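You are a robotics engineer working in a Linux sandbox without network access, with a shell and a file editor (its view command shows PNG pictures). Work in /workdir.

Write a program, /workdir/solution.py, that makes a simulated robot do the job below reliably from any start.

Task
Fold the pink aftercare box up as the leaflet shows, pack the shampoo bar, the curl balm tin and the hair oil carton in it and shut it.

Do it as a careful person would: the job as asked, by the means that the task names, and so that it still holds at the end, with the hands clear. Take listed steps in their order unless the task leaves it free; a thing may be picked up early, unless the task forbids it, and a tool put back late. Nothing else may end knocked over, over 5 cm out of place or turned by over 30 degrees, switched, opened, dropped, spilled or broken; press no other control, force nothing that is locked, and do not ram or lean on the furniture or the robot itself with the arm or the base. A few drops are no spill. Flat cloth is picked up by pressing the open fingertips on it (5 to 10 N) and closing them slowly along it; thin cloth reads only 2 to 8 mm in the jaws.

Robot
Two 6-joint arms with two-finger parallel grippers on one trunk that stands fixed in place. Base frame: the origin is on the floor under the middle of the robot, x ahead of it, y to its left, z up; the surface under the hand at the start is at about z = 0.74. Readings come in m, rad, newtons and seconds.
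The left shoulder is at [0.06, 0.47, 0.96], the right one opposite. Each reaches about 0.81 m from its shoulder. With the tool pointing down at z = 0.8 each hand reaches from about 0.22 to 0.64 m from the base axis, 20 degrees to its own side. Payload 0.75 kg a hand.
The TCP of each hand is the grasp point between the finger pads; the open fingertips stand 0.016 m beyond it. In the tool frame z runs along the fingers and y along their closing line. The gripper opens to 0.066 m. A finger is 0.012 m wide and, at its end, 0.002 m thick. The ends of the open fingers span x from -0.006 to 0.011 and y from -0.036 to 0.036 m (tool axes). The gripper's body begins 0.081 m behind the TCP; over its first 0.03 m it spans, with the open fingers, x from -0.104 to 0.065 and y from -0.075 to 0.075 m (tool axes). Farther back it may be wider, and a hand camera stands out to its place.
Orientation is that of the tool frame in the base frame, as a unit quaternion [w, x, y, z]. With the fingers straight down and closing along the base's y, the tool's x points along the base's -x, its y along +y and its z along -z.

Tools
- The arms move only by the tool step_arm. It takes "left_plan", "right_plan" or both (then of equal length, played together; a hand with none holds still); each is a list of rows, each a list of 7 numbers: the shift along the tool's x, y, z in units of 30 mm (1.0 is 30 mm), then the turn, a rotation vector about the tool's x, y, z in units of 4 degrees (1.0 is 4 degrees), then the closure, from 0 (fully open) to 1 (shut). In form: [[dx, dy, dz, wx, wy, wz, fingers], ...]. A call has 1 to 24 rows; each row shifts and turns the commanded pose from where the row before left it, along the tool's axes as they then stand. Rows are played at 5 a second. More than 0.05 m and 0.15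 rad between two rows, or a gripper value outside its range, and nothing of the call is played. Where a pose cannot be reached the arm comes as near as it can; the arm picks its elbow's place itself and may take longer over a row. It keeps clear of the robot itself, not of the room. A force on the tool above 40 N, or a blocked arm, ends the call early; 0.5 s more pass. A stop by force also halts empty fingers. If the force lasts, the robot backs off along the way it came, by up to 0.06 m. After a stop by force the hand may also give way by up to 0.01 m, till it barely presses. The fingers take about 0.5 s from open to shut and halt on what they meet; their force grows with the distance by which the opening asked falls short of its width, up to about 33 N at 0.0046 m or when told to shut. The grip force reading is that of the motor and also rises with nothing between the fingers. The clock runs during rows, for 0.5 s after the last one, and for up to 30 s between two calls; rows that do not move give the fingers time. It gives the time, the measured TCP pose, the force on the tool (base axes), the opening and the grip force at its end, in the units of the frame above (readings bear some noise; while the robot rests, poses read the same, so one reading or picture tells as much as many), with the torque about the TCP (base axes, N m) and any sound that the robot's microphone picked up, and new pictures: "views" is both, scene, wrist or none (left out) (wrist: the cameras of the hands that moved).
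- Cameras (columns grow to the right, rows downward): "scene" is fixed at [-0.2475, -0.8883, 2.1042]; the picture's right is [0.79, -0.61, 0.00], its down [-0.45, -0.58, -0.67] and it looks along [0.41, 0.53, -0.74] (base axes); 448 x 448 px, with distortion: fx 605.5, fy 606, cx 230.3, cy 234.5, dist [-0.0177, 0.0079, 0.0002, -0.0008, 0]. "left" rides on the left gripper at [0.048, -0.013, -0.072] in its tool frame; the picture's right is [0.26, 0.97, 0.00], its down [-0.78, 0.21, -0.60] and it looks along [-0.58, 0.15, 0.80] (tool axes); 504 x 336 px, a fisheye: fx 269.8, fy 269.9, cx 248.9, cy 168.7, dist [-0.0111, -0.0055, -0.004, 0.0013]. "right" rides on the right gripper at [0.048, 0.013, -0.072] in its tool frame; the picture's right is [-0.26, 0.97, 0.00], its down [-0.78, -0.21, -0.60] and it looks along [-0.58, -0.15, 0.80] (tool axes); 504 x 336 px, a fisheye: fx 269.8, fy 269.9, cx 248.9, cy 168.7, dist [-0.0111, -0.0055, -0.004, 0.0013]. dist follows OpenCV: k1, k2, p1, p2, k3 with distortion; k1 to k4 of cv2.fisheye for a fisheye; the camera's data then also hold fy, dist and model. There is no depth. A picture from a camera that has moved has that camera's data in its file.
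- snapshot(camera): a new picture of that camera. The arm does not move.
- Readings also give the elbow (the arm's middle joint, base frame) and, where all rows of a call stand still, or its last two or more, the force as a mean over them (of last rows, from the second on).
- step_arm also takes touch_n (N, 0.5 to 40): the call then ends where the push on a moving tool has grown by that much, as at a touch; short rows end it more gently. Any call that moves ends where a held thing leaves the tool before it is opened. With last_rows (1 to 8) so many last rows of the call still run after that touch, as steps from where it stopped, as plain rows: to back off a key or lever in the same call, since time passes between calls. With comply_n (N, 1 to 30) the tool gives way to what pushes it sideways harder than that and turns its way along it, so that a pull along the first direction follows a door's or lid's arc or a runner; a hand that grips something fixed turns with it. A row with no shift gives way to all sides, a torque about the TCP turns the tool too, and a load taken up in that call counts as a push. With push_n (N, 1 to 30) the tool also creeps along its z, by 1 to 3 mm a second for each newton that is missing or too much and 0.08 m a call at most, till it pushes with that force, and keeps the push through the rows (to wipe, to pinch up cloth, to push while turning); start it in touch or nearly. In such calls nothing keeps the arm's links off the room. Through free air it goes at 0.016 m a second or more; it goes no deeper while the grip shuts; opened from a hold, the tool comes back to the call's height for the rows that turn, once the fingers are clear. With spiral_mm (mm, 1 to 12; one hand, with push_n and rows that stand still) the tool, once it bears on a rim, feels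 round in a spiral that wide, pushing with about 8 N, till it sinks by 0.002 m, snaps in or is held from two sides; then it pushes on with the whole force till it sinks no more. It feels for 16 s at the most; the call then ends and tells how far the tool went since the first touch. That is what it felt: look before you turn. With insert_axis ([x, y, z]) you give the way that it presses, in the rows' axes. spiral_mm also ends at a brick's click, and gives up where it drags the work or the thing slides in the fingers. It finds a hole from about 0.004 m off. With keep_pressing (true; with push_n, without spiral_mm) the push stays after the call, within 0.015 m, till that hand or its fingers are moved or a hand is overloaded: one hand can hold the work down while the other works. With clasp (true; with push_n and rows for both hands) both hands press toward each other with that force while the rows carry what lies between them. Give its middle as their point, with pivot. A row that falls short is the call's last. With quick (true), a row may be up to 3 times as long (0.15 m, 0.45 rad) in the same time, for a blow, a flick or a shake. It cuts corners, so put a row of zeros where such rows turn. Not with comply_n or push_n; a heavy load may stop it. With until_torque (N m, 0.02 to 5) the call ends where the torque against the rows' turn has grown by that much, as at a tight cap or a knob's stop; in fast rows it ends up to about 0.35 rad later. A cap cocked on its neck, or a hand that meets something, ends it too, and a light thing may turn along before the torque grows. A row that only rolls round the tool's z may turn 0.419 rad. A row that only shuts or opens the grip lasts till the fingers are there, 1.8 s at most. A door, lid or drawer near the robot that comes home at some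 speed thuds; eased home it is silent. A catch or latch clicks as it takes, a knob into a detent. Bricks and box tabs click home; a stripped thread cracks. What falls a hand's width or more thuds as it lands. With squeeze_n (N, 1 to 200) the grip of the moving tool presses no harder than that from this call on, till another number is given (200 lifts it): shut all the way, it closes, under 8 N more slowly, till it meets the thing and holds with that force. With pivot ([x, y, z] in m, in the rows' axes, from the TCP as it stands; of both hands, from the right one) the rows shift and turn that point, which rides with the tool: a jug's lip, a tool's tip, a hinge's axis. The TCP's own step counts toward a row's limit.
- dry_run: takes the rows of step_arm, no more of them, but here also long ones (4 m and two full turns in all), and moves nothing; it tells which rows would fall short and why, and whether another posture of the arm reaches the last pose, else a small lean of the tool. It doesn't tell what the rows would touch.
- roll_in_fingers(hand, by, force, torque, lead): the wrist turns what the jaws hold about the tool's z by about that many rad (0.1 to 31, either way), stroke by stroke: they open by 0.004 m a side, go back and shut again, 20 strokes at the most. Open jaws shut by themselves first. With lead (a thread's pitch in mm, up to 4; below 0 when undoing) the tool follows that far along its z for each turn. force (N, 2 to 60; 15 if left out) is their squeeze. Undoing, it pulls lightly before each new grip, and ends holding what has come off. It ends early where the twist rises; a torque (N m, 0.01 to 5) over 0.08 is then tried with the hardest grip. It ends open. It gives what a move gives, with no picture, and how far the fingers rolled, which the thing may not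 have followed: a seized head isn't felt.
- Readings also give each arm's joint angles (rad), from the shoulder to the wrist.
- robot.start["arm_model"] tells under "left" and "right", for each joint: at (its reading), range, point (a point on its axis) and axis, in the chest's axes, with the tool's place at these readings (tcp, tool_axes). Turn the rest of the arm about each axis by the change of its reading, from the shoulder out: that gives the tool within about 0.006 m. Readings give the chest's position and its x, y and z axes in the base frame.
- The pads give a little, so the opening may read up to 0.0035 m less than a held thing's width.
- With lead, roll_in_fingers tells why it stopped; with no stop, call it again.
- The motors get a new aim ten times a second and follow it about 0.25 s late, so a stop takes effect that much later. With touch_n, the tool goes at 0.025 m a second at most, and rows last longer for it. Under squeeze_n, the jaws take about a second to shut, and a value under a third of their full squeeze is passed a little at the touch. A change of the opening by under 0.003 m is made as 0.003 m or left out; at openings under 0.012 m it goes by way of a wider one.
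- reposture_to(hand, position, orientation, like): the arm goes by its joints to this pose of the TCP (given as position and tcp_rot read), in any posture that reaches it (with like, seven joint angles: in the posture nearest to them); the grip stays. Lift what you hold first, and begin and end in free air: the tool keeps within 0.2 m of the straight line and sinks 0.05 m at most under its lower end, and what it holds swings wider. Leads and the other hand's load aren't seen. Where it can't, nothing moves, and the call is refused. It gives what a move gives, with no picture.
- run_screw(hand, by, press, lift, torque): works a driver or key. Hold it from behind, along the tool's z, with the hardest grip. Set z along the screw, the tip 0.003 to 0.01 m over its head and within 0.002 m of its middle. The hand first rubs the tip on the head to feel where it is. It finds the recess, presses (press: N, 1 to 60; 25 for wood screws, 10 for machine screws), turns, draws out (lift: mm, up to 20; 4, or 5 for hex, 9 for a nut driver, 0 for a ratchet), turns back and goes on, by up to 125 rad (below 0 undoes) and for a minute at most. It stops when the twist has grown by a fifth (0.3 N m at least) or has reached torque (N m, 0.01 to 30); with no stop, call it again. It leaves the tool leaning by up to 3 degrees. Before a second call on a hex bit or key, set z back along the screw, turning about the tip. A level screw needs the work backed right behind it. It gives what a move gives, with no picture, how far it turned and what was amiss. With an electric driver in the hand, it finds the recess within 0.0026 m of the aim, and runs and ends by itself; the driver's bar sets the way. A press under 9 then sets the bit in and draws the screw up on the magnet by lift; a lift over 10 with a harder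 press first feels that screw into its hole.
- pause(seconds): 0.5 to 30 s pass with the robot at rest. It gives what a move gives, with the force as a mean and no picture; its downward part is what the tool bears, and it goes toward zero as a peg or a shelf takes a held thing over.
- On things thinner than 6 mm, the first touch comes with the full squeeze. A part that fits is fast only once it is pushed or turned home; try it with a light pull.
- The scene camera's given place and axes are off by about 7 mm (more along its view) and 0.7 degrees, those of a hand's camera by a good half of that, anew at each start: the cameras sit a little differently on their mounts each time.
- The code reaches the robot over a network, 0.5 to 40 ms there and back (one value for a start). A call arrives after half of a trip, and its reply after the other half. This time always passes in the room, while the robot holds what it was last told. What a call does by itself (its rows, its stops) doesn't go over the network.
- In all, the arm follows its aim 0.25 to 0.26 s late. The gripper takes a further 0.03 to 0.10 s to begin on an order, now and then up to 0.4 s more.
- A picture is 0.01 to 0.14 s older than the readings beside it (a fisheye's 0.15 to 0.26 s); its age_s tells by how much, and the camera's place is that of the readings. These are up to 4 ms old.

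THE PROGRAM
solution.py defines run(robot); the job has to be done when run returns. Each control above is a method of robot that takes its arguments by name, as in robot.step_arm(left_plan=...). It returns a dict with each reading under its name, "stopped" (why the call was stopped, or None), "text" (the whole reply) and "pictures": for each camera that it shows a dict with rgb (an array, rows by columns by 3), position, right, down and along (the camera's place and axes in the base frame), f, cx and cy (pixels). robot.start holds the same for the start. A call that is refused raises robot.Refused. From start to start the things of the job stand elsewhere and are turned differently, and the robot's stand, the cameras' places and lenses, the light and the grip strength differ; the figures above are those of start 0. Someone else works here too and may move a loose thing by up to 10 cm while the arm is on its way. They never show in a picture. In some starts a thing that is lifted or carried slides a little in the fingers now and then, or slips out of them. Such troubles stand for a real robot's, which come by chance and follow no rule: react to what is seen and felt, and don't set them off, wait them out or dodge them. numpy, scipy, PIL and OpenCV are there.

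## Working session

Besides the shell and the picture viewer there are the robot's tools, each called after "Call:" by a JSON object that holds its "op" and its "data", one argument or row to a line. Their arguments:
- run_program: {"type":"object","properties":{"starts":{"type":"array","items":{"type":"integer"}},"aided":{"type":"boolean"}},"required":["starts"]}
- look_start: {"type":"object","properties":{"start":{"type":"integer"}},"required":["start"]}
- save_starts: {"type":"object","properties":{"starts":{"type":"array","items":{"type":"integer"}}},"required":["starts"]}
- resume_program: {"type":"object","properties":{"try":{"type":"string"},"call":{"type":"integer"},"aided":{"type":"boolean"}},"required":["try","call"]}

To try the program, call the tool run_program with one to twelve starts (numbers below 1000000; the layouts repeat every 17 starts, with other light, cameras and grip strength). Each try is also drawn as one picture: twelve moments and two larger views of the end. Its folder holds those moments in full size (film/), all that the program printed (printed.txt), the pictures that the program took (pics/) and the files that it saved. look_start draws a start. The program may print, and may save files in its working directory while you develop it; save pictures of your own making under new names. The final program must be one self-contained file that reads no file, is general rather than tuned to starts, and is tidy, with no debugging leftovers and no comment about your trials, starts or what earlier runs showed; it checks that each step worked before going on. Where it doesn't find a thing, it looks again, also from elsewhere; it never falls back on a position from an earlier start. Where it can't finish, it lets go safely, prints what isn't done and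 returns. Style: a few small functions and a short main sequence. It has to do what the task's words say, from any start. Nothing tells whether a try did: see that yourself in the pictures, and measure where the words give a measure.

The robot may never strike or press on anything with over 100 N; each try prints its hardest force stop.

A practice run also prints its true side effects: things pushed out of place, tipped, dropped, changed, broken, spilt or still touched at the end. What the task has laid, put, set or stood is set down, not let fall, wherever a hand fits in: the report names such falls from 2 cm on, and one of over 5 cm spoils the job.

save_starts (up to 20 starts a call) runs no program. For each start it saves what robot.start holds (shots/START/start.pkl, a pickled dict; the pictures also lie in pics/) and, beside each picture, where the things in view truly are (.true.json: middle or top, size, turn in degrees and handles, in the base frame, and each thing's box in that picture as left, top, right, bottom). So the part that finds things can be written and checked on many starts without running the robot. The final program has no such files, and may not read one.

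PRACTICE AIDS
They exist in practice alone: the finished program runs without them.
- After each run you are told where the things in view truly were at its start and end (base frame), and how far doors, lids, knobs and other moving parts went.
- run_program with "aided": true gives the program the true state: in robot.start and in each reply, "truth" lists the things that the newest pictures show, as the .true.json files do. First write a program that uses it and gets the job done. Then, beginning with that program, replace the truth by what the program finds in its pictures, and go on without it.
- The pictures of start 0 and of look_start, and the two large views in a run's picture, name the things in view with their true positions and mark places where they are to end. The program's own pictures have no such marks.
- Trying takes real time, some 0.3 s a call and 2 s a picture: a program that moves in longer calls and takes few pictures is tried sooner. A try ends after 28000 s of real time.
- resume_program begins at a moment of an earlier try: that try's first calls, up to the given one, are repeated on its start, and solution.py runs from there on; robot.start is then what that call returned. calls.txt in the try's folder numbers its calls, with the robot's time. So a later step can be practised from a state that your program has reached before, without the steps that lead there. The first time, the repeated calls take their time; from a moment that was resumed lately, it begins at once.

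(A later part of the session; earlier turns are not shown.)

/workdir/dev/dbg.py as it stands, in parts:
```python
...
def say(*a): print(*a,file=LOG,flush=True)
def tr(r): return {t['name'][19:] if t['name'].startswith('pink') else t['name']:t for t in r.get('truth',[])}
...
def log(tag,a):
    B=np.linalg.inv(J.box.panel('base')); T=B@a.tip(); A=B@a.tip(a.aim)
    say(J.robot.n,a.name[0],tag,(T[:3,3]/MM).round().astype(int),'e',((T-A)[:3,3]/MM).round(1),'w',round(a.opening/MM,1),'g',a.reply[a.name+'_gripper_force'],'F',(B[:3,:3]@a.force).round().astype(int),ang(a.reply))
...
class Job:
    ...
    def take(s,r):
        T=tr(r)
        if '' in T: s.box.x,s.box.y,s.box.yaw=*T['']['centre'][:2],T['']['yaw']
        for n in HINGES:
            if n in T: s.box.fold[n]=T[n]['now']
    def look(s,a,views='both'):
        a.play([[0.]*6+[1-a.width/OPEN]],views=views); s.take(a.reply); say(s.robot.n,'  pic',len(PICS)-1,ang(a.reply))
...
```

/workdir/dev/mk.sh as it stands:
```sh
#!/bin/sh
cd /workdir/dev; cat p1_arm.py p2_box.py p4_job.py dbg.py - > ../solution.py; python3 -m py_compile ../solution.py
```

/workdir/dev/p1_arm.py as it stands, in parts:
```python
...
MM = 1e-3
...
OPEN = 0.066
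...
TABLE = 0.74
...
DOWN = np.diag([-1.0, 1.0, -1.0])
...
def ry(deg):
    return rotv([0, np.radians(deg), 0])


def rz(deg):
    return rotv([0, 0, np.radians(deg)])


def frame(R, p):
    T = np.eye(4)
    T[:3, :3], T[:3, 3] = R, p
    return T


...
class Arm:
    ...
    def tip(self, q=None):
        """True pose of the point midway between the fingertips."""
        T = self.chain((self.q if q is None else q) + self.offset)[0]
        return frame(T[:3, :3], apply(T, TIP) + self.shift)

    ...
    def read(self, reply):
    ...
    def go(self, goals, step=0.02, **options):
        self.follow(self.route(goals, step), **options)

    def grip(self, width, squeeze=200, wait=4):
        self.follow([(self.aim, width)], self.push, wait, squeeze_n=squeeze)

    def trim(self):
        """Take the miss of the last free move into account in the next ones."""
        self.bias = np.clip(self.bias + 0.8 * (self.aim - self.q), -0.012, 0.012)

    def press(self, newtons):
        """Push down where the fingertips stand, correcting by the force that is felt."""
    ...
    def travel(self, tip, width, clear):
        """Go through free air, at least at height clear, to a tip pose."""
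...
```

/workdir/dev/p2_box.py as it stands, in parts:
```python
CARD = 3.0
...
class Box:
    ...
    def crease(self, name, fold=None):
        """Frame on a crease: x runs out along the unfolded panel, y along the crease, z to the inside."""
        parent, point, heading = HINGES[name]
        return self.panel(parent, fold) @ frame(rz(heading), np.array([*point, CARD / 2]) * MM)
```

```bash
cd /workdir/dev
cat > p4_job.py <<'E'


def across(F, u, w, tilt, width=0.0, v=0.0, flip=1):
    """Tip pose for jaws that close across the crease F and lean inward by tilt, the inner tip at u, v, w (mm)."""
    R = ry(-tilt)
    return F @ frame(R @ rz(-90 * flip) @ DOWN, (np.array([u, v, w]) + R @ [width / 2, 0, 0]) * MM)


def raised(T, height):
    return frame(np.eye(3), [0, 0, height]) @ T


def alight(arm, tip, width, clear, heights=(22, 8)):
    """Come straight down on a pose, trimming the arm's error on the way."""
    arm.travel(raised(tip, 60 * MM), width, clear)
    for height in heights:
        arm.go([(raised(tip, height * MM), width)], 0.015)
        arm.trim()
    arm.go([(tip, width)], 0.004)


def stroke(arm, F, length, angle, v=0.0, flip=1, tilt=42):
    """Stand one fingertip inside a crease, catch the flap's edge with the other, lean over and shut the jaws."""
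    edge = length * np.cos(np.radians(angle)) + CARD / 2 * np.sin(np.radians(angle))
    inside = min(59 - edge, 33) if angle > 12 else 9
    width = min(66, inside + edge + 7)

    def pose(lean, opening, lift=0.0):
        return across(F, -inside, CARD / 2 + lift, lean, opening, v, flip)

    alight(arm, pose(-2.3 if angle < 12 else 3, width), width * MM, TABLE + 0.09)
    arm.press(15)
    caught = width
    if angle < 45:
        arm.grip((inside + edge - 8) * MM, 7, wait=6)
        caught = arm.opening / MM
    log("caught", arm)
    final = caught - 8
    leans = np.linspace(0, tilt, 5)[1:]
    widths = np.linspace(caught, final, 5)[1:]
    arm.go([(pose(a, b), (b - 8) * MM) for a, b in zip(leans, widths)], 0.024, push=arm.push, squeeze_n=7)
    log("leaned", arm)
    arm.go([(pose(tilt, 8), 0.0)], 0.004, push=arm.push, wait=3, squeeze_n=12)
    log("shut", arm)
    arm.go([(pose(tilt - 5, 66), OPEN)], 0.006, push=arm.push, squeeze_n=200)
    arm.go([(pose(4, 66), OPEN)], 0.024, push=arm.push / 2)
    arm.go([(pose(4, 66, 6), OPEN), (pose(4, 66, 60), OPEN)], 0.015)
    log("off", arm)
E
./mk.sh <<'E'
N0=0
def run(robot):
    job=Job(robot); a=job.left
    job.right.travel(frame(rz(60)@DOWN,[.33,-.28,.92]),OPEN,.9)
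    for name,L,v,flip in (('right side',49.3,10,1),('left side',49.3,0,-1),('right lid wing',41.4,14,1),('lid flap',41,0,1)):
        for i in range(4):
            before=job.box.fold[name]
            stroke(a,job.box.crease(name),L,before,v,flip)
            job.look(a,'scene')
            if before>55: break
E
```

```text
(no output)
```

Call:
{"op": "run_program", "data": {
  "starts": [7],
  "aided": true
}}

```text
start 7: the program crashed; ended at 164 s after 90 calls; force stops 1, the hardest at 40 N; side effects: care left side is still touched; picture: runs/017_start7/film.png
truly, at the start (base frame, m): pink aftercare box middle [0.379, 0.065, 0.741], turned 5.0 degrees; shampoo bar middle [0.49, -0.268, 0.754], turned 107.0 degrees; pink aftercare box inside top [0.379, 0.067, 0.743], turned 5.0 degrees; curl balm tin middle [0.414, -0.286, 0.754], turned 95.0 degrees; hair oil carton middle [0.343, -0.302, 0.754], turned 100.0 degrees; pink aftercare box left side middle [0.273, 0.056, 0.741], turned to -0.0 degrees (shut 90.0, open 0.0); pink aftercare box back wall middle [0.37, 0.166, 0.741], turned to -0.0 degrees (shut 90.0, open 0.0); pink aftercare box left back ear middle [0.265, 0.156, 0.741], turned to 0.0 degrees (shut 90.0, open 0.0); pink aftercare box front wall middle [0.388, -0.036, 0.741], turned to -0.0 degrees (shut 90.0, open 0.0); pink aftercare box right side middle [0.485, 0.075, 0.741], turned to -0.0 degrees (shut 90.0, open 0.0); pink aftercare box left front ear middle [0.283, -0.046, 0.741], turned to -0.0 degrees (shut 90.0, open 0.0); pink aftercare box wall top middle [0.391, -0.064, 0.741], turned to -0.0 degrees (shut 90.0, open 0.0); pink aftercare box right back ear middle [0.476, 0.175, 0.741], turned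 to 0.0 degrees (shut 90.0, open 0.0); goods tray middle [0.417, -0.285, 0.745], turned 103.0 degrees; pink aftercare box inner wall middle [0.393, -0.091, 0.741], turned to 0.0 degrees (shut 90.0, open 0.0); pink aftercare box right front ear middle [0.494, -0.028, 0.741], turned to -0.0 degrees (shut 90.0, open 0.0)
truly, at the end (base frame, m): pink aftercare box middle [0.41, 0.061, 0.741], turned 7.0 degrees; shampoo bar middle [0.49, -0.268, 0.754], turned 107.0 degrees; pink aftercare box inside top [0.41, 0.062, 0.743], turned 7.0 degrees; curl balm tin middle [0.414, -0.286, 0.754], turned 95.0 degrees; hair oil carton middle [0.343, -0.302, 0.754], turned 100.0 degrees; pink aftercare box left side middle [0.317, 0.05, 0.763], turned to 58.7 degrees (shut 90.0, open 0.0); pink aftercare box left front ear middle [0.329, -0.052, 0.762], turned to 0.1 degrees (shut 90.0, open 0.0); pink aftercare box left back ear middle [0.305, 0.15, 0.762], turned to 0.1 degrees (shut 90.0, open 0.0); pink aftercare box front wall middle [0.422, -0.04, 0.742], turned to 0.1 degrees (shut 90.0, open 0.0); pink aftercare box back wall middle [0.399, 0.161, 0.742], turned to 0.0 degrees (shut 90.0, open 0.0); pink aftercare box wall top middle [0.425, -0.068, 0.742], turned to -0.0 degrees (shut 90.0, open 0.0); pink aftercare box inner wall middle [0.429, -0.095, 0.742], turned to -0.0 degrees (shut 90.0, open 0.0); pink aftercare box right side middle [0.516, 0.073, 0.742], turned to 1.6 degrees (shut 90.0, open 0.0); pink aftercare box left lid wing middle [0.292, 0.249, 0.742], turned to 0.1 degrees (shut 90.0, open 0.0); goods tray middle [0.417, -0.285, 0.745], turned 103.0 degrees; pink aftercare box right front ear middle [0.528, -0.029, 0.742], turned to 0.2 degrees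 (shut 90.0, open 0.0)
truly, parts that move: pink aftercare box left side turns from 90 (shut) to 0 (open) degrees: -0 at the start, -0 to 69.9 on the way, 58.7 at the end; pink aftercare box back wall turns from 90 (shut) to 0 (open) degrees: -0 at the start, -0 to 0.1 on the way, 0 at the end; pink aftercare box left back ear turns from 90 (shut) to 0 (open) degrees: 0 at the start, 0 to 0.1 on the way, 0.1 at the end; pink aftercare box front wall turns from 90 (shut) to 0 (open) degrees: -0 at the start, -0 to 0.2 on the way, 0.1 at the end; pink aftercare box right side turns from 90 (shut) to 0 (open) degrees: -0 at the start, -0 to 1.6 on the way, 1.6 at the end; pink aftercare box left front ear turns from 90 (shut) to 0 (open) degrees: -0 at the start, -0 to 0.1 on the way, 0.1 at the end; pink aftercare box wall top turns from 90 (shut) to 0 (open) degrees: -0 at the start, -0 to -0 on the way, -0 at the end; pink aftercare box right back ear turns from 90 (shut) to 0 (open) degrees: 0 at the start, 0 to 0.1 on the way, 0.1 at the end
Traceback (most recent call last):
  File "solution.py", line 375, in run
    stroke(a,job.box.crease(name),L,before,v,flip)
    ~~~~~~^^^^^^^^^^^^^^^^^^^^^^^^^^^^^^^^^^^^^^^^
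  File "solution.py", line 320, in stroke
    arm.go([(pose(tilt, 8), 0.0)], 0.004, push=arm.push, wait=3, squeeze_n=12)
    ~~~~~~^^^^^^^^^^^^^^^^^^^^^^^^^^^^^^^^^^^^^^^^^^^^^^^^^^^^^^^^^^^^^^^^^^^^
  File "solution.py", line 180, in go
    self.follow(self.route(goals, step), **options)
    ~~~~~~~~~~~^^^^^^^^^^^^^^^^^^^^^^^^^^^^^^^^^^^^
  File "solution.py", line 177, in follow
    self.play(rows + [[0.0] * 6 + rows[-1][6:]] * wait, **options)
    ~~~~~~~~~^^^^^^^^^^^^^^^^^^^^^^^^^^^^^^^^^^^^^^^^^^^^^^^^^^^^^
  File "solution.py", line 155, in play
    raise Mishap(self.reply["stopped"])
<run_path>.Mishap: stopped in row 7 (left hand): the force on the tool passed its limit at 40 N (the readings are from after the stop); the commanded pose is now the measured one
```

```bash
cd /workdir/dev; ./lg
```

```text
10 l caught [103  12   1] e [-2.1  1.9 -0.7] w 58.5 g 8.4 F [-5  4 14] (381 65 0 y5 t0)
11 l leaned [91 10 19] e [-0.2  0.5 -1.3] w 44.2 g 0.1 F [ 0 -1 13] (383 64 0 y5 t0)
12 l shut [80 12  3] e [ 4.1  2.2 -2.3] w 0.0 g 15.0 F [ 1 -1 11] (387 65 0 y6 t0)
15 l off [110  12  64] e [ 4.3  2.1 -1.5] w 65.9 g 0.1 F [ 1  0 -3] (382 66 1 y6 t0)
16   pic 0 (382 66 1 y6 t0)
22 l caught [102   9   1] e [-2.7 -0.7 -0.8] w 57.1 g 5.6 F [ 2 -3 19] (383 66 0 y6 t0)
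23 l leaned [89  8 18] e [-1.8 -1.6 -1.6] w 42.7 g 0.1 F [ 1 -1 16] (383 66 0 y6 t0)
24 l shut [76 10  3] e [ 0.8  0.3 -2.8] w 0.0 g 25.0 F [ 2 -2 15] (387 67 0 y6 t0)
27 l off [109   9  67] e [ 3.6 -0.6  1.3] w 65.9 g 0.0 F [ 1  0 -4] (384 69 1 y6 t0)
28   pic 1 (384 69 1 y6 t0)
36 l caught [103  11   1] e [-2.1  1.2 -0.9] w 58.4 g 9.0 F [ 1  0 16] (386 68 0 y6 t0)
37 l leaned [91 10 19] e [-0.6 -0.1 -1.3] w 44.0 g 0.1 F [-1  1 13] (388 68 0 y6 t0)
38 l shut [77 11  4] e [ 1.8  1.  -2.1] w 0.0 g 7.2 F [ 3 -2 10] (390 68 0 y7 t0)
41 l off [106  13  62] e [ 0.8  2.8 -3.4] w 65.9 g 0.0 F [ 0 -1 -3] (386 70 1 y6 t0)
42   pic 2 (386 70 1 y6 t0)
50 l caught [105   9   1] e [-0.6 -0.9 -0.6] w 56.8 g 9.0 F [-1  1 17] (389 68 0 y6 t0)
51 l leaned [92  7 17] e [ 1.2 -2.6 -2.5] w 38.8 g 0.0 F [ 0  2 11] (392 67 0 y6 t0) rsi:1
52 l shut [79 11  3] e [ 4.   1.1 -2.3] w 0.0 g 12.1 F [ 1 -2  7] (391 69 0 y7 t0) rsi:1
55 l off [109  11  63] e [ 3.2  0.9 -1.8] w 65.9 g 0.1 F [ 1 -1 -4] (386 69 0 y6 t0) rsi:1
56   pic 3 (386 69 0 y6 t0) rsi:1
63 l caught [-103    0    2] e [2.3 0.2 0.3] w 56.1 g 6.2 F [ 0  3 16] (386 68 0 y6 t0) rsi:1
64 l leaned [-91   1  17] e [-1.   1.5 -1.6] w 41.6 g 0.1 F [-3  2 11] (385 68 0 y6 t0) rsi:2
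65 l shut [-80   3   3] e [-4.5  3.1 -2.6] w 0.0 g 0.1 F [-3  3 14] (381 68 0 y6 t0) rsi:2
68 l off [-106    0   62] e [-0.8  0.3 -3. ] w 65.8 g 0.0 F [ 0 -1 -3] (389 66 1 y6 t0) rsi:2
69   pic 4 (389 66 1 y6 t0) rsi:2
76 l caught [-103    0    2] e [2.6 0.2 0.5] w 58.4 g 9.0 F [-2  4 16] (388 65 0 y6 t0) rsi:2
77 l leaned [-94   1  21] e [-2.7  0.7  1.4] w 51.7 g 4.7 F [-6  9 18] (388 65 0 y6 t0) rsi:2 lsi:51
78 l shut [-78   2   3] e [-2.9  1.9 -2.4] w 0.0 g 22.3 F [ 0 -1 10] (389 65 0 y6 t0) rsi:2 lsi:21
81 l off [-103    0   62] e [ 2.3 -0.4 -3. ] w 65.9 g 0.1 F [ 1 -1 -3] (398 63 1 y6 t0) rsi:2 lsi:21
82   pic 5 (398 63 1 y6 t0) rsi:2 lsi:21
88 l caught [-98   1   4] e [ 3.7  0.5 -0.2] w 58.4 g 8.8 F [ 0  1 14] (398 63 0 y6 t0) rsi:2 lsi:21
89 l leaned [-88   1  20] e [-0.6  0.6  0.1] w 49.7 g 6.2 F [-5  6 22] (398 63 0 y6 t0) rsi:2 lsi:70
90 STOP stopped in row 7 (left hand): the force on the tool passed its limit at 40 N (the readings are from after the stop); the commanded pose is now the measured one
```

```bash
cd /workdir/dev; ./mk.sh <<'E'
N0=0
def run(robot):
    job=Job(robot); a=job.left
    job.right.travel(frame(rz(60)@DOWN,[.33,-.28,.92]),OPEN,.9)
    name='right side'; first=True
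    A=lambda: tr(a.reply)[name]['now']
    for rep in range(2):
      for S,N,t0,re in ((7,15,-2.3,0),(7,15,-2.3,1),(7,15,-1,0),(7,15,-3.5,0),(12,22,-2.3,0),(12,15,-2.3,0),(12,22,-3.5,0),(20,25,-2.3,0)):
        job.take(a.reply); F=job.box.crease(name); inside=9; width=65.3
        pose=lambda lean,opening,lift=0: across(F,-inside,CARD/2+lift,lean,opening,10)
        if first: alight(a,pose(t0,width),width*MM,TABLE+.09); job.look(a,'scene'); first=False
        else:
            a.go([(pose(t0,width,8),width*MM)],.01,squeeze_n=200); a.trim(); a.go([(pose(t0,width),width*MM)],.004)
        a.press(N); a0=A(); f0=a.force[2]
        a.grip(50*MM,S,wait=6); w=a.opening/MM
        def s():
            B=np.linalg.inv(F)@a.tip(); t=np.degrees(np.arcsin(abs(B[2,1])))*np.sign(B[2,1]*B[0,1])
            return '| t%.1f z%.1f w%.1f g%.0f F%.0f A%.1f '%(t,B[2,3]/MM+1.5-np.sin(np.radians(t))*a.opening/2/MM,a.opening/MM,a.reply['left_gripper_force'],a.force[2],A())
        o=s()
        for t in (1,4):
            if re: a.go([(pose(t,w),(w-9-t)*MM)],.024,push=a.push,squeeze_n=S)
            else: a.go([(pose(t,w),50*MM)],.024,push=a.push)
            o+=s()
        say(S,N,t0,re,'a0 %.1f'%a0,o)
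        a.go([(pose(0,w),50*MM)],.024,push=a.push); a.go([(pose(0,66),OPEN)],.024,push=a.push,squeeze_n=200,wait=1)
        a.go([(pose(0,66,12),OPEN)],.006)
E
```

```text
(no output)
```

Call:
{"op": "run_program", "data": {
  "starts": [7],
  "aided": true
}}

```text
start 7: the program ran to its end; ended at 244 s after 153 calls; force stops 0; side effects: none; picture: runs/018_start7/film.png
truly, at the start (base frame, m): pink aftercare box middle [0.379, 0.065, 0.741], turned 5.0 degrees; shampoo bar middle [0.49, -0.268, 0.754], turned 107.0 degrees; pink aftercare box inside top [0.379, 0.067, 0.743], turned 5.0 degrees; curl balm tin middle [0.414, -0.286, 0.754], turned 95.0 degrees; hair oil carton middle [0.343, -0.302, 0.754], turned 100.0 degrees; pink aftercare box left side middle [0.273, 0.056, 0.741], turned to -0.0 degrees (shut 90.0, open 0.0); pink aftercare box back wall middle [0.37, 0.166, 0.741], turned to -0.0 degrees (shut 90.0, open 0.0); pink aftercare box left back ear middle [0.265, 0.156, 0.741], turned to 0.0 degrees (shut 90.0, open 0.0); pink aftercare box front wall middle [0.388, -0.036, 0.741], turned to -0.0 degrees (shut 90.0, open 0.0); pink aftercare box right side middle [0.485, 0.075, 0.741], turned to -0.0 degrees (shut 90.0, open 0.0); pink aftercare box left front ear middle [0.283, -0.046, 0.741], turned to -0.0 degrees (shut 90.0, open 0.0); pink aftercare box wall top middle [0.391, -0.064, 0.741], turned to -0.0 degrees (shut 90.0, open 0.0); pink aftercare box right back ear middle [0.476, 0.175, 0.741], turned to 0.0 degrees (shut 90.0, open 0.0); goods tray middle [0.417, -0.285, 0.745], turned 103.0 degrees; pink aftercare box inner wall middle [0.393, -0.091, 0.741], turned to 0.0 degrees (shut 90.0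, open 0.0); pink aftercare box right front ear middle [0.494, -0.028, 0.741], turned to -0.0 degrees (shut 90.0, open 0.0)
truly, at the end (base frame, m): pink aftercare box middle [0.334, 0.09, 0.742], turned 11.0 degrees; shampoo bar middle [0.49, -0.268, 0.754], turned 107.0 degrees; pink aftercare box inside top [0.333, 0.092, 0.743], turned 11.0 degrees; curl balm tin middle [0.414, -0.286, 0.754], turned 95.0 degrees; hair oil carton middle [0.343, -0.302, 0.754], turned 100.0 degrees; pink aftercare box right side middle [0.438, 0.111, 0.742], turned to 0.8 degrees (shut 90.0, open 0.0); pink aftercare box right back ear middle [0.418, 0.21, 0.742], turned to 0.0 degrees (shut 90.0, open 0.0); pink aftercare box right front ear middle [0.457, 0.01, 0.742], turned to 0.0 degrees (shut 90.0, open 0.0); pink aftercare box back wall middle [0.314, 0.19, 0.742], turned to -0.0 degrees (shut 90.0, open 0.0); pink aftercare box front wall middle [0.353, -0.009, 0.742], turned to 0.1 degrees (shut 90.0, open 0.0); pink aftercare box wall top middle [0.358, -0.036, 0.742], turned to -0.0 degrees (shut 90.0, open 0.0); pink aftercare box right lid wing middle [0.389, 0.305, 0.742], turned to 0.0 degrees (shut 90.0, open 0.0); pink aftercare box inner wall middle [0.364, -0.063, 0.742], turned to -0.0 degrees (shut 90.0, open 0.0); pink aftercare box left side middle [0.229, 0.07, 0.742], turned to 0.0 degrees (shut 90.0, open 0.0); goods tray middle [0.417, -0.285, 0.745], turned 103.0 degrees; pink aftercare box lid middle [0.296, 0.284, 0.742], turned to -0.0 degrees (shut 90.0, open 0.0)
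truly, parts that move: pink aftercare box left side turns from 90 (shut) to 0 (open) degrees: -0 at the start, -0 to -0 on the way, 0 at the end; pink aftercare box back wall turns from 90 (shut) to 0 (open) degrees: -0 at the start, -0 to 0.1 on the way, -0 at the end; pink aftercare box left back ear turns from 90 (shut) to 0 (open) degrees: 0 at the start, 0 to 0 on the way, 0 at the end; pink aftercare box front wall turns from 90 (shut) to 0 (open) degrees: -0 at the start, -0 to 0.1 on the way, 0.1 at the end; pink aftercare box right side turns from 90 (shut) to 0 (open) degrees: -0 at the start, -0 to 9.3 on the way, 0.8 at the end; pink aftercare box left front ear turns from 90 (shut) to 0 (open) degrees: -0 at the start, -0 to -0 on the way, -0 at the end; pink aftercare box wall top turns from 90 (shut) to 0 (open) degrees: -0 at the start, -0 to -0 on the way, -0 at the end; pink aftercare box right back ear turns from 90 (shut) to 0 (open) degrees: 0 at the start, 0 to 0.1 on the way, 0 at the end
```

```bash
cd /workdir/dev; ./lg
```

```text
8   pic 0 (379 65 0 y5 t0)
7 15 -2.3 0 a0 0.0 | t-2.6 z2.0 w57.7 g9 F20 A-0.0 | t0.9 z2.3 w57.5 g8 F17 A4.2 | t3.8 z2.3 w57.4 g8 F18 A7.8 
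7 15 -2.3 1 a0 1.0 | t-2.9 z2.2 w57.0 g8 F19 A1.0 | t0.5 z2.4 w56.8 g8 F17 A5.0 | t3.7 z2.3 w56.7 g8 F18 A8.6 
7 15 -1 0 a0 0.7 | t-1.6 z2.1 w56.8 g4 F18 A0.8 | t1.0 z2.5 w56.6 g4 F16 A3.8 | t4.0 z2.3 w56.4 g7 F16 A7.4 
7 15 -3.5 0 a0 1.1 | t-3.1 z2.2 w54.5 g5 F17 A1.0 | t1.2 z2.4 w53.8 g8 F17 A5.7 | t4.1 z2.6 w53.8 g9 F17 A9.0 
12 22 -2.3 0 a0 0.6 | t-2.8 z2.0 w57.7 g10 F27 A0.7 | t1.0 z2.2 w57.5 g10 F26 A5.1 | t3.8 z2.2 w57.4 g10 F27 A8.5 
12 15 -2.3 0 a0 0.7 | t-3.0 z2.1 w56.0 g10 F18 A0.7 | t0.8 z2.4 w55.9 g10 F17 A5.1 | t3.8 z2.3 w55.7 g10 F16 A8.6 
12 22 -3.5 0 a0 0.8 | t-3.0 z2.2 w56.0 g10 F21 A0.8 | t1.2 z2.2 w55.6 g10 F23 A5.8 | t4.2 z2.4 w55.4 g10 F22 A9.3 
20 25 -2.3 0 a0 0.8 | t-2.7 z2.1 w58.2 g18 F27 A0.9 | t0.5 z2.3 w58.2 g18 F24 A4.8 | t3.7 z2.5 w58.0 g19 F22 A8.7 
7 15 -2.3 0 a0 0.8 | t-2.8 z2.3 w57.5 g9 F20 A0.9 | t0.7 z2.3 w57.3 g8 F17 A5.1 | t3.8 z2.4 w57.3 g8 F17 A8.7 
7 15 -2.3 1 a0 0.9 | t-2.9 z2.0 w57.3 g7 F18 A0.8 | t0.3 z2.4 w57.1 g6 F18 A4.6 | t3.4 z2.7 w57.0 g6 F17 A8.3 
7 15 -1 0 a0 0.8 | t-1.5 z2.4 w56.1 g6 F17 A0.8 | t0.6 z2.6 w56.1 g6 F17 A3.3 | t3.4 z2.7 w56.0 g5 F18 A6.6 
7 15 -3.5 0 a0 1.2 | t-3.2 z2.2 w51.1 g3 F15 A0.0 | t1.0 z2.5 w49.4 g0 F14 A0.0 | t3.8 z2.6 w49.4 g0 F12 A0.0 
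12 22 -2.3 0 a0 0.0 | t-2.9 z2.0 w57.0 g10 F28 A0.0 | t0.8 z2.4 w56.8 g10 F25 A4.5 | t3.6 z2.5 w56.7 g10 F25 A7.8 
12 15 -2.3 0 a0 0.9 | t-2.9 z2.4 w54.9 g9 F18 A1.0 | t1.0 z2.5 w54.7 g10 F16 A5.5 | t3.9 z2.6 w54.6 g10 F16 A8.8 
12 22 -3.5 0 a0 0.9 | t-3.1 z2.3 w54.5 g10 F23 A0.9 | t1.3 z2.4 w54.3 g10 F22 A5.9 | t4.2 z2.4 w54.0 g13 F23 A9.2 
20 25 -2.3 0 a0 0.8 | t-2.9 z2.2 w57.7 g18 F28 A0.7 | t0.5 z2.3 w57.5 g18 F29 A4.7 | t3.3 z2.4 w57.4 g18 F29 A8.2 
```

```bash
cd /workdir/dev
python3 - <<'E'
s=open('p4_job.py').read()
s=s[:s.index('def stroke')]+'''def stroke(arm, F, length, angle, v=0.0, flip=1, tilt=42):
    """Stand one fingertip inside a crease, catch the flap's edge with the other, lean over and shut the jaws."""
    angle = np.radians(angle)
    edge, rise = length * np.cos(angle) + CARD / 2 * np.sin(angle), length * np.sin(angle)
    inside = min(59 - edge, 33) if rise > 10 else 9
    width, start = min(66, inside + edge + 7), -1.8 if rise < 10 else 1

    def pose(lean, opening, lift=0.0):
        return across(F, -inside, CARD / 2 + lift, lean, opening, v, flip)

    def span(lean):
        t = np.radians(lean)
        return np.sqrt(max(length ** 2 - (rise + inside * np.sin(t)) ** 2, 0)) + inside * np.cos(t)

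    alight(arm, pose(start, width), width * MM, TABLE + 0.09)
    arm.press(19)
    if rise < 0.75 * length:
        arm.grip((span(0) - 7) * MM, 9, wait=6)
        log("caught", arm)
        for leans in (np.linspace(start, 12, 7), np.linspace(12, 27, 6), np.linspace(27, tilt, 6)):
            slack = arm.opening / MM - span(leans[0])
            arm.go([(pose(a, span(a) + slack), (span(a) + slack - 5) * MM) for a in leans[1:]], 0.024, push=arm.push)
            log("leaned %.1f" % (span(leans[-1]) + slack), arm)
    else:
        for lean, opening in ((20, 54), (tilt, 34)):
            arm.go([(pose(lean, opening), opening * MM)], 0.012, push=arm.push, squeeze_n=20)
            log("leaned", arm)
    while rise > 0.44 * length and arm.opening > 6 * MM:
        opening = max(arm.opening / MM - 12, 0)
        arm.go([(pose(tilt, opening), opening * MM)], 0.002, push=arm.push, squeeze_n=20)
        log("shut", arm)
        if arm.opening / MM > opening + 5:
            break
    arm.go([(pose(tilt, arm.opening / MM), arm.opening)], push=arm.push / 2, squeeze_n=200)
    arm.go([(pose(tilt - 8, 66), OPEN), (pose(4, 66), OPEN)], 0.012, push=arm.push)
    arm.go([(pose(4, 66, 6), OPEN), (pose(4, 66, 60), OPEN)], 0.015)
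    log("off", arm)
'''
open('p4_job.py','w').write(s)
E
./mk.sh <<'E'
N0=0
def run(robot):
    job=Job(robot); a=job.left
    job.right.travel(frame(rz(60)@DOWN,[.33,-.28,.92]),OPEN,.9)
    for name,L,v,flip in (('right side',49.3,10,1),('left side',49.3,0,-1),('right lid wing',41.4,14,1),('lid flap',41,0,1)):
        for i in range(4):
            before=job.box.fold[name]
            try: stroke(a,job.box.crease(name),L,before,v,flip)
            except Mishap as e: say('MISHAP',e)
            job.look(a,'both')
            if before>55: break
E
```

```text
(no output)
```

Call:
{"op": "run_program", "data": {
  "starts": [7],
  "aided": true
}}

```text
start 7: the program ran to its end; ended at 389 s after 228 calls; force stops 1, the hardest at 47 N; side effects: care lid is still touched; picture: runs/019_start7/film.png
truly, at the start (base frame, m): pink aftercare box middle [0.379, 0.065, 0.741], turned 5.0 degrees; shampoo bar middle [0.49, -0.268, 0.754], turned 107.0 degrees; pink aftercare box inside top [0.379, 0.067, 0.743], turned 5.0 degrees; curl balm tin middle [0.414, -0.286, 0.754], turned 95.0 degrees; hair oil carton middle [0.343, -0.302, 0.754], turned 100.0 degrees; pink aftercare box left side middle [0.273, 0.056, 0.741], turned to -0.0 degrees (shut 90.0, open 0.0); pink aftercare box back wall middle [0.37, 0.166, 0.741], turned to -0.0 degrees (shut 90.0, open 0.0); pink aftercare box left back ear middle [0.265, 0.156, 0.741], turned to 0.0 degrees (shut 90.0, open 0.0); pink aftercare box front wall middle [0.388, -0.036, 0.741], turned to -0.0 degrees (shut 90.0, open 0.0); pink aftercare box right side middle [0.485, 0.075, 0.741], turned to -0.0 degrees (shut 90.0, open 0.0); pink aftercare box left front ear middle [0.283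, -0.046, 0.741], turned to -0.0 degrees (shut 90.0, open 0.0); pink aftercare box wall top middle [0.391, -0.064, 0.741], turned to -0.0 degrees (shut 90.0, open 0.0); pink aftercare box right back ear middle [0.476, 0.175, 0.741], turned to 0.0 degrees (shut 90.0, open 0.0); goods tray middle [0.417, -0.285, 0.745], turned 103.0 degrees; pink aftercare box inner wall middle [0.393, -0.091, 0.741], turned to 0.0 degrees (shut 90.0, open 0.0); pink aftercare box right front ear middle [0.494, -0.028, 0.741], turned to -0.0 degrees (shut 90.0, open 0.0)
truly, at the end (base frame, m): pink aftercare box middle [0.406, 0.045, 0.742], turned 11.0 degrees; shampoo bar middle [0.49, -0.268, 0.754], turned 107.0 degrees; pink aftercare box inside top [0.406, 0.047, 0.743], turned 11.0 degrees; curl balm tin middle [0.414, -0.286, 0.754], turned 95.0 degrees; hair oil carton middle [0.343, -0.302, 0.754], turned 100.0 degrees; pink aftercare box lid flap middle [0.351, 0.327, 0.748], turned to 18.0 degrees (shut 90.0, open 0.0); pink aftercare box lid middle [0.368, 0.238, 0.741], turned to 0.0 degrees (shut 90.0, open 0.0); pink aftercare box right lid wing middle [0.457, 0.259, 0.753], turned to 38.6 degrees (shut 90.0, open 0.0); pink aftercare box left lid wing middle [0.273, 0.223, 0.742], turned to 0.2 degrees (shut 90.0, open 0.0); pink aftercare box back wall middle [0.386, 0.144, 0.742], turned to -0.0 degrees (shut 90.0, open 0.0); pink aftercare box left back ear middle [0.3, 0.127, 0.765], turned to -0.3 degrees (shut 90.0, open 0.0); pink aftercare box right back ear middle [0.491, 0.164, 0.742], turned to 0.0 degrees (shut 90.0, open 0.0); goods tray middle [0.417, -0.285, 0.745], turned 103.0 degrees; pink aftercare box left front ear middle [0.339, -0.073, 0.765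], turned to -0.3 degrees (shut 90.0, open 0.0); pink aftercare box inner wall middle [0.436, -0.109, 0.742], turned to -0.0 degrees (shut 90.0, open 0.0); pink aftercare box left side middle [0.32, 0.028, 0.765], turned to 74.4 degrees (shut 90.0, open 0.0)
truly, parts that move: pink aftercare box left side turns from 90 (shut) to 0 (open) degrees: -0 at the start, -0 to 134 on the way, 74.4 at the end; pink aftercare box back wall turns from 90 (shut) to 0 (open) degrees: -0 at the start, -0.1 to 0.1 on the way, -0 at the end; pink aftercare box left back ear turns from 90 (shut) to 0 (open) degrees: 0 at the start, -0.3 to 0 on the way, -0.3 at the end; pink aftercare box front wall turns from 90 (shut) to 0 (open) degrees: -0 at the start, -0 to 0.1 on the way, 0.1 at the end; pink aftercare box right side turns from 90 (shut) to 0 (open) degrees: -0 at the start, -0 to 0.3 on the way, 0.1 at the end; pink aftercare box left front ear turns from 90 (shut) to 0 (open) degrees: -0 at the start, -0.3 to -0 on the way, -0.3 at the end; pink aftercare box wall top turns from 90 (shut) to 0 (open) degrees: -0 at the start, -0 to -0 on the way, -0 at the end; pink aftercare box right back ear turns from 90 (shut) to 0 (open) degrees: 0 at the start, 0 to 0.1 on the way, 0 at the end
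```

```bash
cd /workdir/dev; ./lg
```

```text
9 l caught [102  10   1] e [-3.3 -0.2 -1.2] w 57.5 g 7.5 F [-6  4 21] (380 65 0 y5 t0)
10 l leaned 57.3 [100   9   8] e [-0.5 -0.5 -0.8] w 55.0 g 0.1 F [ 1 -2 23] (380 65 0 y5 t0)
11 l leaned 54.1 [94  9 13] e [-2.1 -0.7 -1.8] w 47.2 g 0.0 F [ 0 -1 23] (380 65 0 y5 t0)
12 l leaned 45.7 [88  9 16] e [-1.5 -0.8 -1.9] w 39.1 g 0.0 F [-1  0 21] (381 65 0 y5 t0)
15 l off [106  10  65] e [ 1.   0.4 -0.1] w 65.9 g 0.1 F [ 0  0 -4] (379 67 1 y5 t0)
16   pic 0 (379 67 1 y5 t0)
23 l caught [101  11   1] e [-4.   0.9 -1.2] w 60.1 g 7.3 F [ 0 -1 24] (380 66 0 y5 t0)
24 l leaned 59.9 [98 11  8] e [-3.4  0.6 -1.4] w 55.2 g 0.1 F [-1  1 23] (380 66 0 y5 t0)
25 l leaned 54.3 [93 10 14] e [-3.4  0.2 -1.4] w 47.9 g 0.1 F [-3  1 23] (381 66 0 y5 t0)
26 l leaned 46.4 [87 10 17] e [-2.5 -0.3 -1.5] w 40.9 g 0.0 F [-4  1 20] (382 65 0 y5 t0)
29 l off [108  10  63] e [ 2.3 -0.1 -1.9] w 65.9 g 0.0 F [ 1  0 -3] (381 66 1 y5 t0)
30   pic 1 (381 66 1 y5 t0)
37 l caught [103   9   1] e [-1.8 -0.9 -0.7] w 56.6 g 9.1 F [-6  6 20] (383 66 0 y5 t0)
38 l leaned 56.4 [101   9   8] e [ 1.2 -1.1 -0.5] w 53.6 g 0.1 F [ 2 -2 19] (383 66 0 y5 t0)
39 l leaned 52.7 [96  9 14] e [-0.1 -1.2 -1.4] w 46.1 g 0.1 F [ 0 -1 19] (384 66 0 y5 t0)
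40 l leaned 44.6 [89  8 16] e [ 0.3 -1.5 -1.7] w 37.4 g 0.0 F [-1  1 16] (384 66 0 y5 t0)
43 l off [108   8  67] e [ 2.1 -2.1  1.7] w 65.7 g 0.1 F [ 1  0 -3] (382 66 1 y5 t0)
44   pic 2 (382 66 1 y5 t0)
51 l caught [102  11   1] e [-3.5  0.6 -1.1] w 60.5 g 7.5 F [-1  0 22] (384 66 0 y5 t0)
52 l leaned 60.3 [99 10  8] e [-3.1 -0.1 -1.4] w 55.6 g 0.5 F [-2  2 26] (384 66 0 y5 t0)
53 l leaned 54.7 [94  9 14] e [-2.4 -0.8 -1.4] w 49.1 g 0.1 F [-3  2 26] (385 65 0 y5 t0)
54 l leaned 47.6 [88  9 17] e [-2.2 -1.1 -2.2] w 40.3 g 0.1 F [-3  1 21] (387 65 0 y5 t0)
57 l off [108   9  62] e [ 2.2 -0.9 -3.3] w 65.9 g 0.0 F [ 2 -2 -3] (386 65 1 y5 t0)
58   pic 3 (386 65 1 y5 t0)
65 l caught [-101    2    2] e [3.9 1.5 0.1] w 58.5 g 7.5 F [-1  2 20] (386 65 0 y5 t0)
66 l leaned 58.3 [-100    2    9] e [1.1 1.7 0.4] w 57.5 g 8.7 F [-3  5 20] (386 65 0 y5 t0) lsi:17
67 l leaned 56.6 [-95   3  15] e [ 3.   2.5 -1.3] w 50.7 g 0.1 F [-3  2 18] (386 65 0 y5 t0) lsi:2
68 l leaned 49.2 [-89   2  18] e [ 1.5  2.5 -1. ] w 45.6 g 0.1 F [-4  3 19] (385 65 0 y5 t0) lsi:2
71 l off [-103   -1   65] e [ 2.2 -0.7 -0.6] w 65.9 g 0.0 F [ 0 -1 -4] (388 64 1 y5 t0) lsi:2
72   pic 4 (388 64 1 y5 t0) lsi:2
79 l caught [-101    1    2] e [3.7 1.  0.3] w 57.3 g 8.8 F [-2  5 18] (388 63 0 y5 t0) lsi:2
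80 l leaned 57.0 [-100    1    9] e [ 0.2  1.1 -0.1] w 56.6 g 6.2 F [-5  8 22] (388 63 0 y5 t0) lsi:18
81 l leaned 55.6 [-97   2  16] e [ 0.   1.6 -0.1] w 55.0 g 5.9 F [-4  6 22] (388 63 0 y5 t0) lsi:35
82 l leaned 53.4 [-93   1  20] e [-0.9  1.3 -0.5] w 51.8 g 5.5 F [-6  7 24] (389 63 0 y5 t0) lsi:51
85 l off [-105   -1   63] e [ 0.4 -1.3 -2.5] w 65.9 g 0.0 F [ 0  0 -3] (397 63 0 y6 t0) lsi:21
86   pic 5 (397 63 0 y6 t0) lsi:21
92 l caught [-99   0   3] e [ 3.3 -0.4 -0.2] w 56.6 g 8.7 F [ 0  2 19] (396 63 0 y6 t0) lsi:21
93 l leaned 55.4 [-98   0   9] e [-1.3 -0.1 -0. ] w 55.2 g 7.5 F [-5  7 22] (396 63 0 y6 t0) lsi:35
94 l leaned 52.6 [-94   0  15] e [-1.2  0.1 -0. ] w 52.2 g 7.9 F [-5  6 24] (396 63 0 y6 t0) lsi:54
95 l leaned 48.8 [-89   0  19] e [-1.2  0.2 -0.2] w 48.4 g 6.5 F [-7  6 27] (396 63 0 y6 t0) lsi:72
98 l off [-101   -2   62] e [ 0.9 -2.2 -2.9] w 65.9 g 0.0 F [ 0 -1 -4] (398 63 1 y6 t0) lsi:35
99   pic 6 (398 63 1 y6 t0) lsi:35
106 l caught [-93   2   3] e [ 4.1  1.5 -0.1] w 53.2 g 4.0 F [ 1  1 18] (397 63 0 y6 t0) lsi:39
107 l leaned 50.2 [-88   2   8] e [ 0.   1.8 -0.6] w 45.2 g 0.1 F [-2  4 17] (397 63 0 y6 t0) lsi:62
108 l leaned 39.5 [-82   2  11] e [-0.5  1.9 -1. ] w 34.9 g 0.0 F [-4  6 19] (397 63 0 y6 t0) lsi:88
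109 l leaned 27.7 [-75   2  10] e [-0.6  2.  -1.8] w 20.7 g 0.0 F [-4  6 18] (397 63 0 y6 t0) lsi:117
110 l shut [-75   1   6] e [-8.1  1.1 -0. ] w 6.9 g 0.1 F [-10  10  23] (397 62 0 y6 t0) lsi:131
111 l shut [-74  -1   6] e [-10.4  -0.6   2.6] w 2.2 g 19.9 F [-9 12 25] (401 61 0 y6 t0) lsi:134
114 l off [-98   0  62] e [-1.6 -0.2 -3.3] w 65.9 g 0.2 F [ 0  0 -4] (410 61 0 y6 t0) lsi:75
115   pic 7 (410 61 0 y6 t0) lsi:75
122 l caught [ 91 212   1] e [-5.5  1.1 -1.5] w 49.1 g 8.2 F [-2  1 21] (410 61 1 y6 t0) lsi:75
123 l leaned 48.9 [ 88 212   7] e [-4.   0.7 -1.3] w 43.7 g 0.0 F [ 0  0 20] (410 61 1 y6 t0) lsi:75
124 l leaned 42.8 [ 83 211  11] e [-4.2 -0.1 -1.6] w 37.0 g 0.0 F [ 4 -2 14] (411 61 1 y6 t0) lsi:75
125 l leaned 35.4 [ 77 210  12] e [-3.8 -0.5 -2.4] w 29.0 g 0.1 F [ 2  0 16] (411 61 1 y6 t0) lsi:75
128 l off [ 96 212  63] e [-4.7  0.5 -2.3] w 65.9 g 0.1 F [ 0  0 -3] (408 62 1 y6 t0) lsi:75
129   pic 8 (408 62 1 y6 t0) lsi:75
135 l caught [ 92 212   1] e [-4.8  0.6 -1.4] w 47.0 g 7.1 F [-1  0 25] (408 62 1 y6 t0) lsi:75
136 l leaned 46.8 [ 91 211   7] e [-0.1  0.2 -0.9] w 46.2 g 9.0 F [ 3 -1 23] (408 62 1 y6 t0) lsi:75 rlw:17
137 l leaned 45.2 [ 86 211  11] e [-2.6 -0.4 -2. ] w 38.1 g 0.2 F [-2  0 22] (409 62 1 y6 t0) lsi:75 rlw:6
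138 l leaned 36.5 [ 79 210  13] e [-2.4 -1.1 -2.6] w 30.0 g 0.0 F [ 2 -1 19] (409 62 1 y6 t0) lsi:75 rlw:6
141 l off [103 210  62] e [ 2.5 -1.2 -3.7] w 65.9 g 0.1 F [ 0  0 -3] (408 63 1 y7 t0) lsi:75 rlw:6
142   pic 9 (408 63 1 y7 t0) lsi:75 rlw:6
148 l caught [ 92 212   1] e [-4.6  0.6 -1.5] w 50.1 g 5.7 F [-2  1 22] (408 63 1 y7 t0) lsi:75 rlw:6
149 l leaned 49.6 [ 91 211   7] e [-1.6  0.3 -1.1] w 49.0 g 6.9 F [ 4 -2 25] (408 63 1 y7 t0) lsi:75 rlw:24
150 l leaned 47.8 [ 87 211  13] e [-1.8 -0.3 -0.7] w 47.0 g 7.8 F [ 1 -3 24] (408 63 1 y7 t0) lsi:75 rlw:43
151 l leaned 45.2 [ 84 211  16] e [-1.3 -0.1 -1.7] w 41.0 g 5.0 F [ 7 -4 16] (407 63 1 y7 t0) lsi:75 rlw:55
154 l off [100 214  62] e [-0.6  2.9 -3.6] w 65.7 g 0.1 F [ 0 -1 -3] (403 64 1 y8 t0) rlw:27
155   pic 10 (403 64 1 y8 t0) rlw:27
163 l caught [ 85 211   2] e [-4.   0.1 -1.4] w 57.0 g 7.4 F [-2  2 22] (404 64 1 y8 t0) lsi:75 rlw:27
164 l leaned 54.2 [ 82 211   8] e [ 0.2 -0.1 -0.7] w 53.8 g 6.4 F [ 1  0 19] (404 64 1 y8 t0) lsi:75 rlw:45
165 l leaned 47.8 [ 78 210  14] e [ 1.4 -0.9 -0.1] w 44.9 g 3.5 F [ 2 -1 13] (404 64 1 y8 t0) lsi:75 rlw:68
166 l leaned 36.7 [ 73 212  15] e [ 4.   1.  -0.7] w 33.0 g 3.5 F [ 6 -2 12] (398 62 1 y10 t0) lsi:74 rlw:71
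167 l shut [ 72 211  17] e [8.8 0.5 7.1] w 27.6 g 19.0 F [-1  4 26] (398 62 1 y10 t0) lsi:74 rlw:76
170 l off [ 91 212  64] e [ 2.6  1.1 -1.6] w 65.8 g 0.0 F [-1 -1 -4] (396 63 1 y11 t0) rlw:39
171   pic 11 (396 63 1 y11 t0) rlw:39
180 l caught [  1 286   2] e [ 0.7 -2.4 -0.3] w 48.4 g 6.9 F [ 0 -2 19] (396 63 1 y11 t0) lsi:74 rlw:39
181 l leaned 48.2 [  1 285   8] e [ 1.   1.6 -0.2] w 47.5 g 9.0 F [-3  4 19] (396 63 1 y11 t0) lsi:74 rlw:39 lf:17
182 l leaned 46.6 [  1 280  13] e [ 1.1  0.  -0.9] w 40.3 g 0.1 F [ 1  1 13] (396 64 1 y11 t0) lsi:74 rlw:39 lf:2
183 l leaned 38.7 [  1 276  15] e [ 0.9  1.8 -1.2] w 33.5 g 0.1 F [ 0  2 15] (395 65 1 y11 t0) lsi:74 rlw:39 lf:2
186 l off [  0 293  61] e [-0.2  0.6 -4.2] w 65.7 g 0.0 F [-1 -1 -4] (396 65 1 y11 t0) rlw:39 lf:3
187   pic 12 (396 65 1 y11 t0) rlw:39 lf:3
195 l caught [  0 286   2] e [-0.5 -2.1 -0.3] w 46.9 g 9.0 F [-1  1 17] (396 65 1 y11 t0) lsi:74 rlw:39 lf:3
196 l leaned 46.6 [  0 285   8] e [-0.2  2.6 -0.1] w 46.2 g 6.9 F [-2  4 18] (396 65 1 y11 t0) lsi:74 rlw:39 lf:19
197 l leaned 45.2 [  0 282  13] e [0.3 2.6 0. ] w 44.9 g 7.0 F [-3  4 22] (396 65 1 y11 t0) lsi:74 rlw:39 lf:36
198 l leaned 43.2 [  1 281  17] e [ 0.7  5.6 -0.4] w 39.9 g 4.5 F [-2  6 19] (396 65 1 y11 t0) lsi:74 rlw:39 lf:50
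201 l off [ -2 294  61] e [-1.6  1.3 -3.8] w 65.9 g 0.0 F [ 0  0 -4] (398 62 1 y11 t0) rlw:39 lf:22
202   pic 13 (398 62 1 y11 t0) rlw:39 lf:22
209 l caught [  0 278   3] e [ 0.1 -3.  -0.7] w 58.5 g 9.4 F [-2  0 21] (398 63 1 y11 t0) lsi:74 rlw:39 lf:22
210 l leaned 56.2 [  0 276   9] e [ 0.2  0.5 -0.2] w 56.0 g 5.7 F [-2  3 19] (398 63 1 y11 t0) lsi:74 rlw:39 lf:39
211 l leaned 51.0 [  1 272  14] e [ 0.6  1.1 -0.2] w 49.8 g 6.3 F [-1  2 22] (398 63 1 y11 t0) lsi:74 rlw:39 lf:62
212 l leaned 43.0 [  1 264  16] e [ 0.6  0.1 -1.5] w 37.8 g 0.1 F [ 0  2 23] (398 63 1 y11 t0) lsi:74 rlw:39 lf:94
213 STOP stopped in row 1 (left hand): the held thing left the tool; the commanded pose is now the measured one
MISHAP stopped in row 1 (left hand): the held thing left the tool; the commanded pose is now the measured one
214   pic 14 (398 63 1 y11 t0) lsi:74 rlw:39 lf:94
221 l leaned [  0 262  12] e [ 0.1  1.4 -0.1] w 52.6 g 0.1 F [-1  2 17] (401 48 1 y11 t0) lsi:74 rlw:39 lf:18
222 l leaned [  0 253  15] e [0.3 4.3 0.2] w 33.9 g 0.0 F [-4  5 24] (401 50 1 y11 t0) lsi:74 rlw:39 lf:18
223 l shut [  0 249  10] e [ 0.   4.9 -0. ] w 19.6 g 0.1 F [-2  6 21] (401 51 1 y11 t0) lsi:74 rlw:39 lf:18
224 l shut [  0 246   7] e [0.  7.5 1.4] w 9.8 g 0.0 F [-4  8 22] (401 52 1 y11 t0) lsi:74 rlw:39 lf:18
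225 l shut [ -1 244   3] e [-0.5  7.9 -0.1] w 0.0 g 25.4 F [-5  9 22] (400 53 1 y11 t0) lsi:74 rlw:39 lf:18
227 STOP stopped in row 4 (left hand): the force on the tool passed its limit at 47 N (the readings are from after the stop); the commanded pose is now the measured one
MISHAP stopped in row 4 (left hand): the force on the tool passed its limit at 47 N (the readings are from after the stop); the commanded pose is now the measured one
228   pic 15 (406 45 1 y11 t0) lsi:74 rlw:39 lf:18
```

```bash
cd /workdir/dev; ./mk.sh <<'E'
N0=0
def run(robot):
    job=Job(robot); a=job.left
    job.right.travel(frame(rz(60)@DOWN,[.33,-.28,.92]),OPEN,.9)
    name='right side'; first=True
    A=lambda: tr(a.reply)[name]['now']
    for rep in range(3):
      for mode,t0,N in (('var',-1.8,19),('const',-1.8,19),('zero',-1.8,19),('zero',-2.5,19),('zero',-1.0,19),('two',-2.3,19)):
        job.take(a.reply); F=job.box.crease(name); inside=9; width=65.3
        pose=lambda lean,opening,lift=0: across(F,-inside,CARD/2+lift,lean,opening,10)
        if first: a.travel(pose(0,66,40),OPEN,.83); job.look(a,'scene'); first=False
        a.go([(across(F,-30,6,-1,66,10),OPEN)],.02); a.go([(across(F,-30,1.5,-1,66,10),OPEN)],.004,push=(0,0,-8)); a.go([(across(F,-30,25,-1,66,10),OPEN)],.01)
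        job.take(a.reply); F=job.box.crease(name)
        alight(a,pose(t0,width),width*MM,TABLE+.06)
        a.press(N); a0=A()
        def s():
            B=np.linalg.inv(F)@a.tip(); t=np.degrees(np.arcsin(abs(B[2,1])))*np.sign(B[2,1]*B[0,1])
            return '| t%.1f z%.1f u%.1f w%.1f g%.0f F%.0f A%.1f '%(t,B[2,3]/MM+1.5-np.sin(np.radians(t))*a.opening/2/MM,B[0,3]/MM+a.opening/2/MM,a.opening/MM,a.reply['left_gripper_force'],a.force[2],A())
        c=0 if mode=='zero' else 51.3
        a.grip(c*MM,9,wait=6); w=a.opening/MM
        o=s()
        if mode=='var': c=w-5
        if mode=='two':
            a.go([(pose(-1,w),c*MM)],.024,push=a.push,wait=2); o+=s(); w=a.opening/MM
        a.go([(pose(t,w),c*MM) for t in (.5,2.8,4.5)],.024,push=a.push); o+=s()
        say(mode,t0,'a0 %.1f'%a0,o)
        w=a.opening/MM
        a.go([(pose(0,w),c*MM)],.024,push=a.push); a.go([(pose(0,66),OPEN)],.024,push=a.push/2,squeeze_n=200,wait=1)
        a.go([(pose(0,66,12),OPEN)],.006)
E
```

```text
(no output)
```

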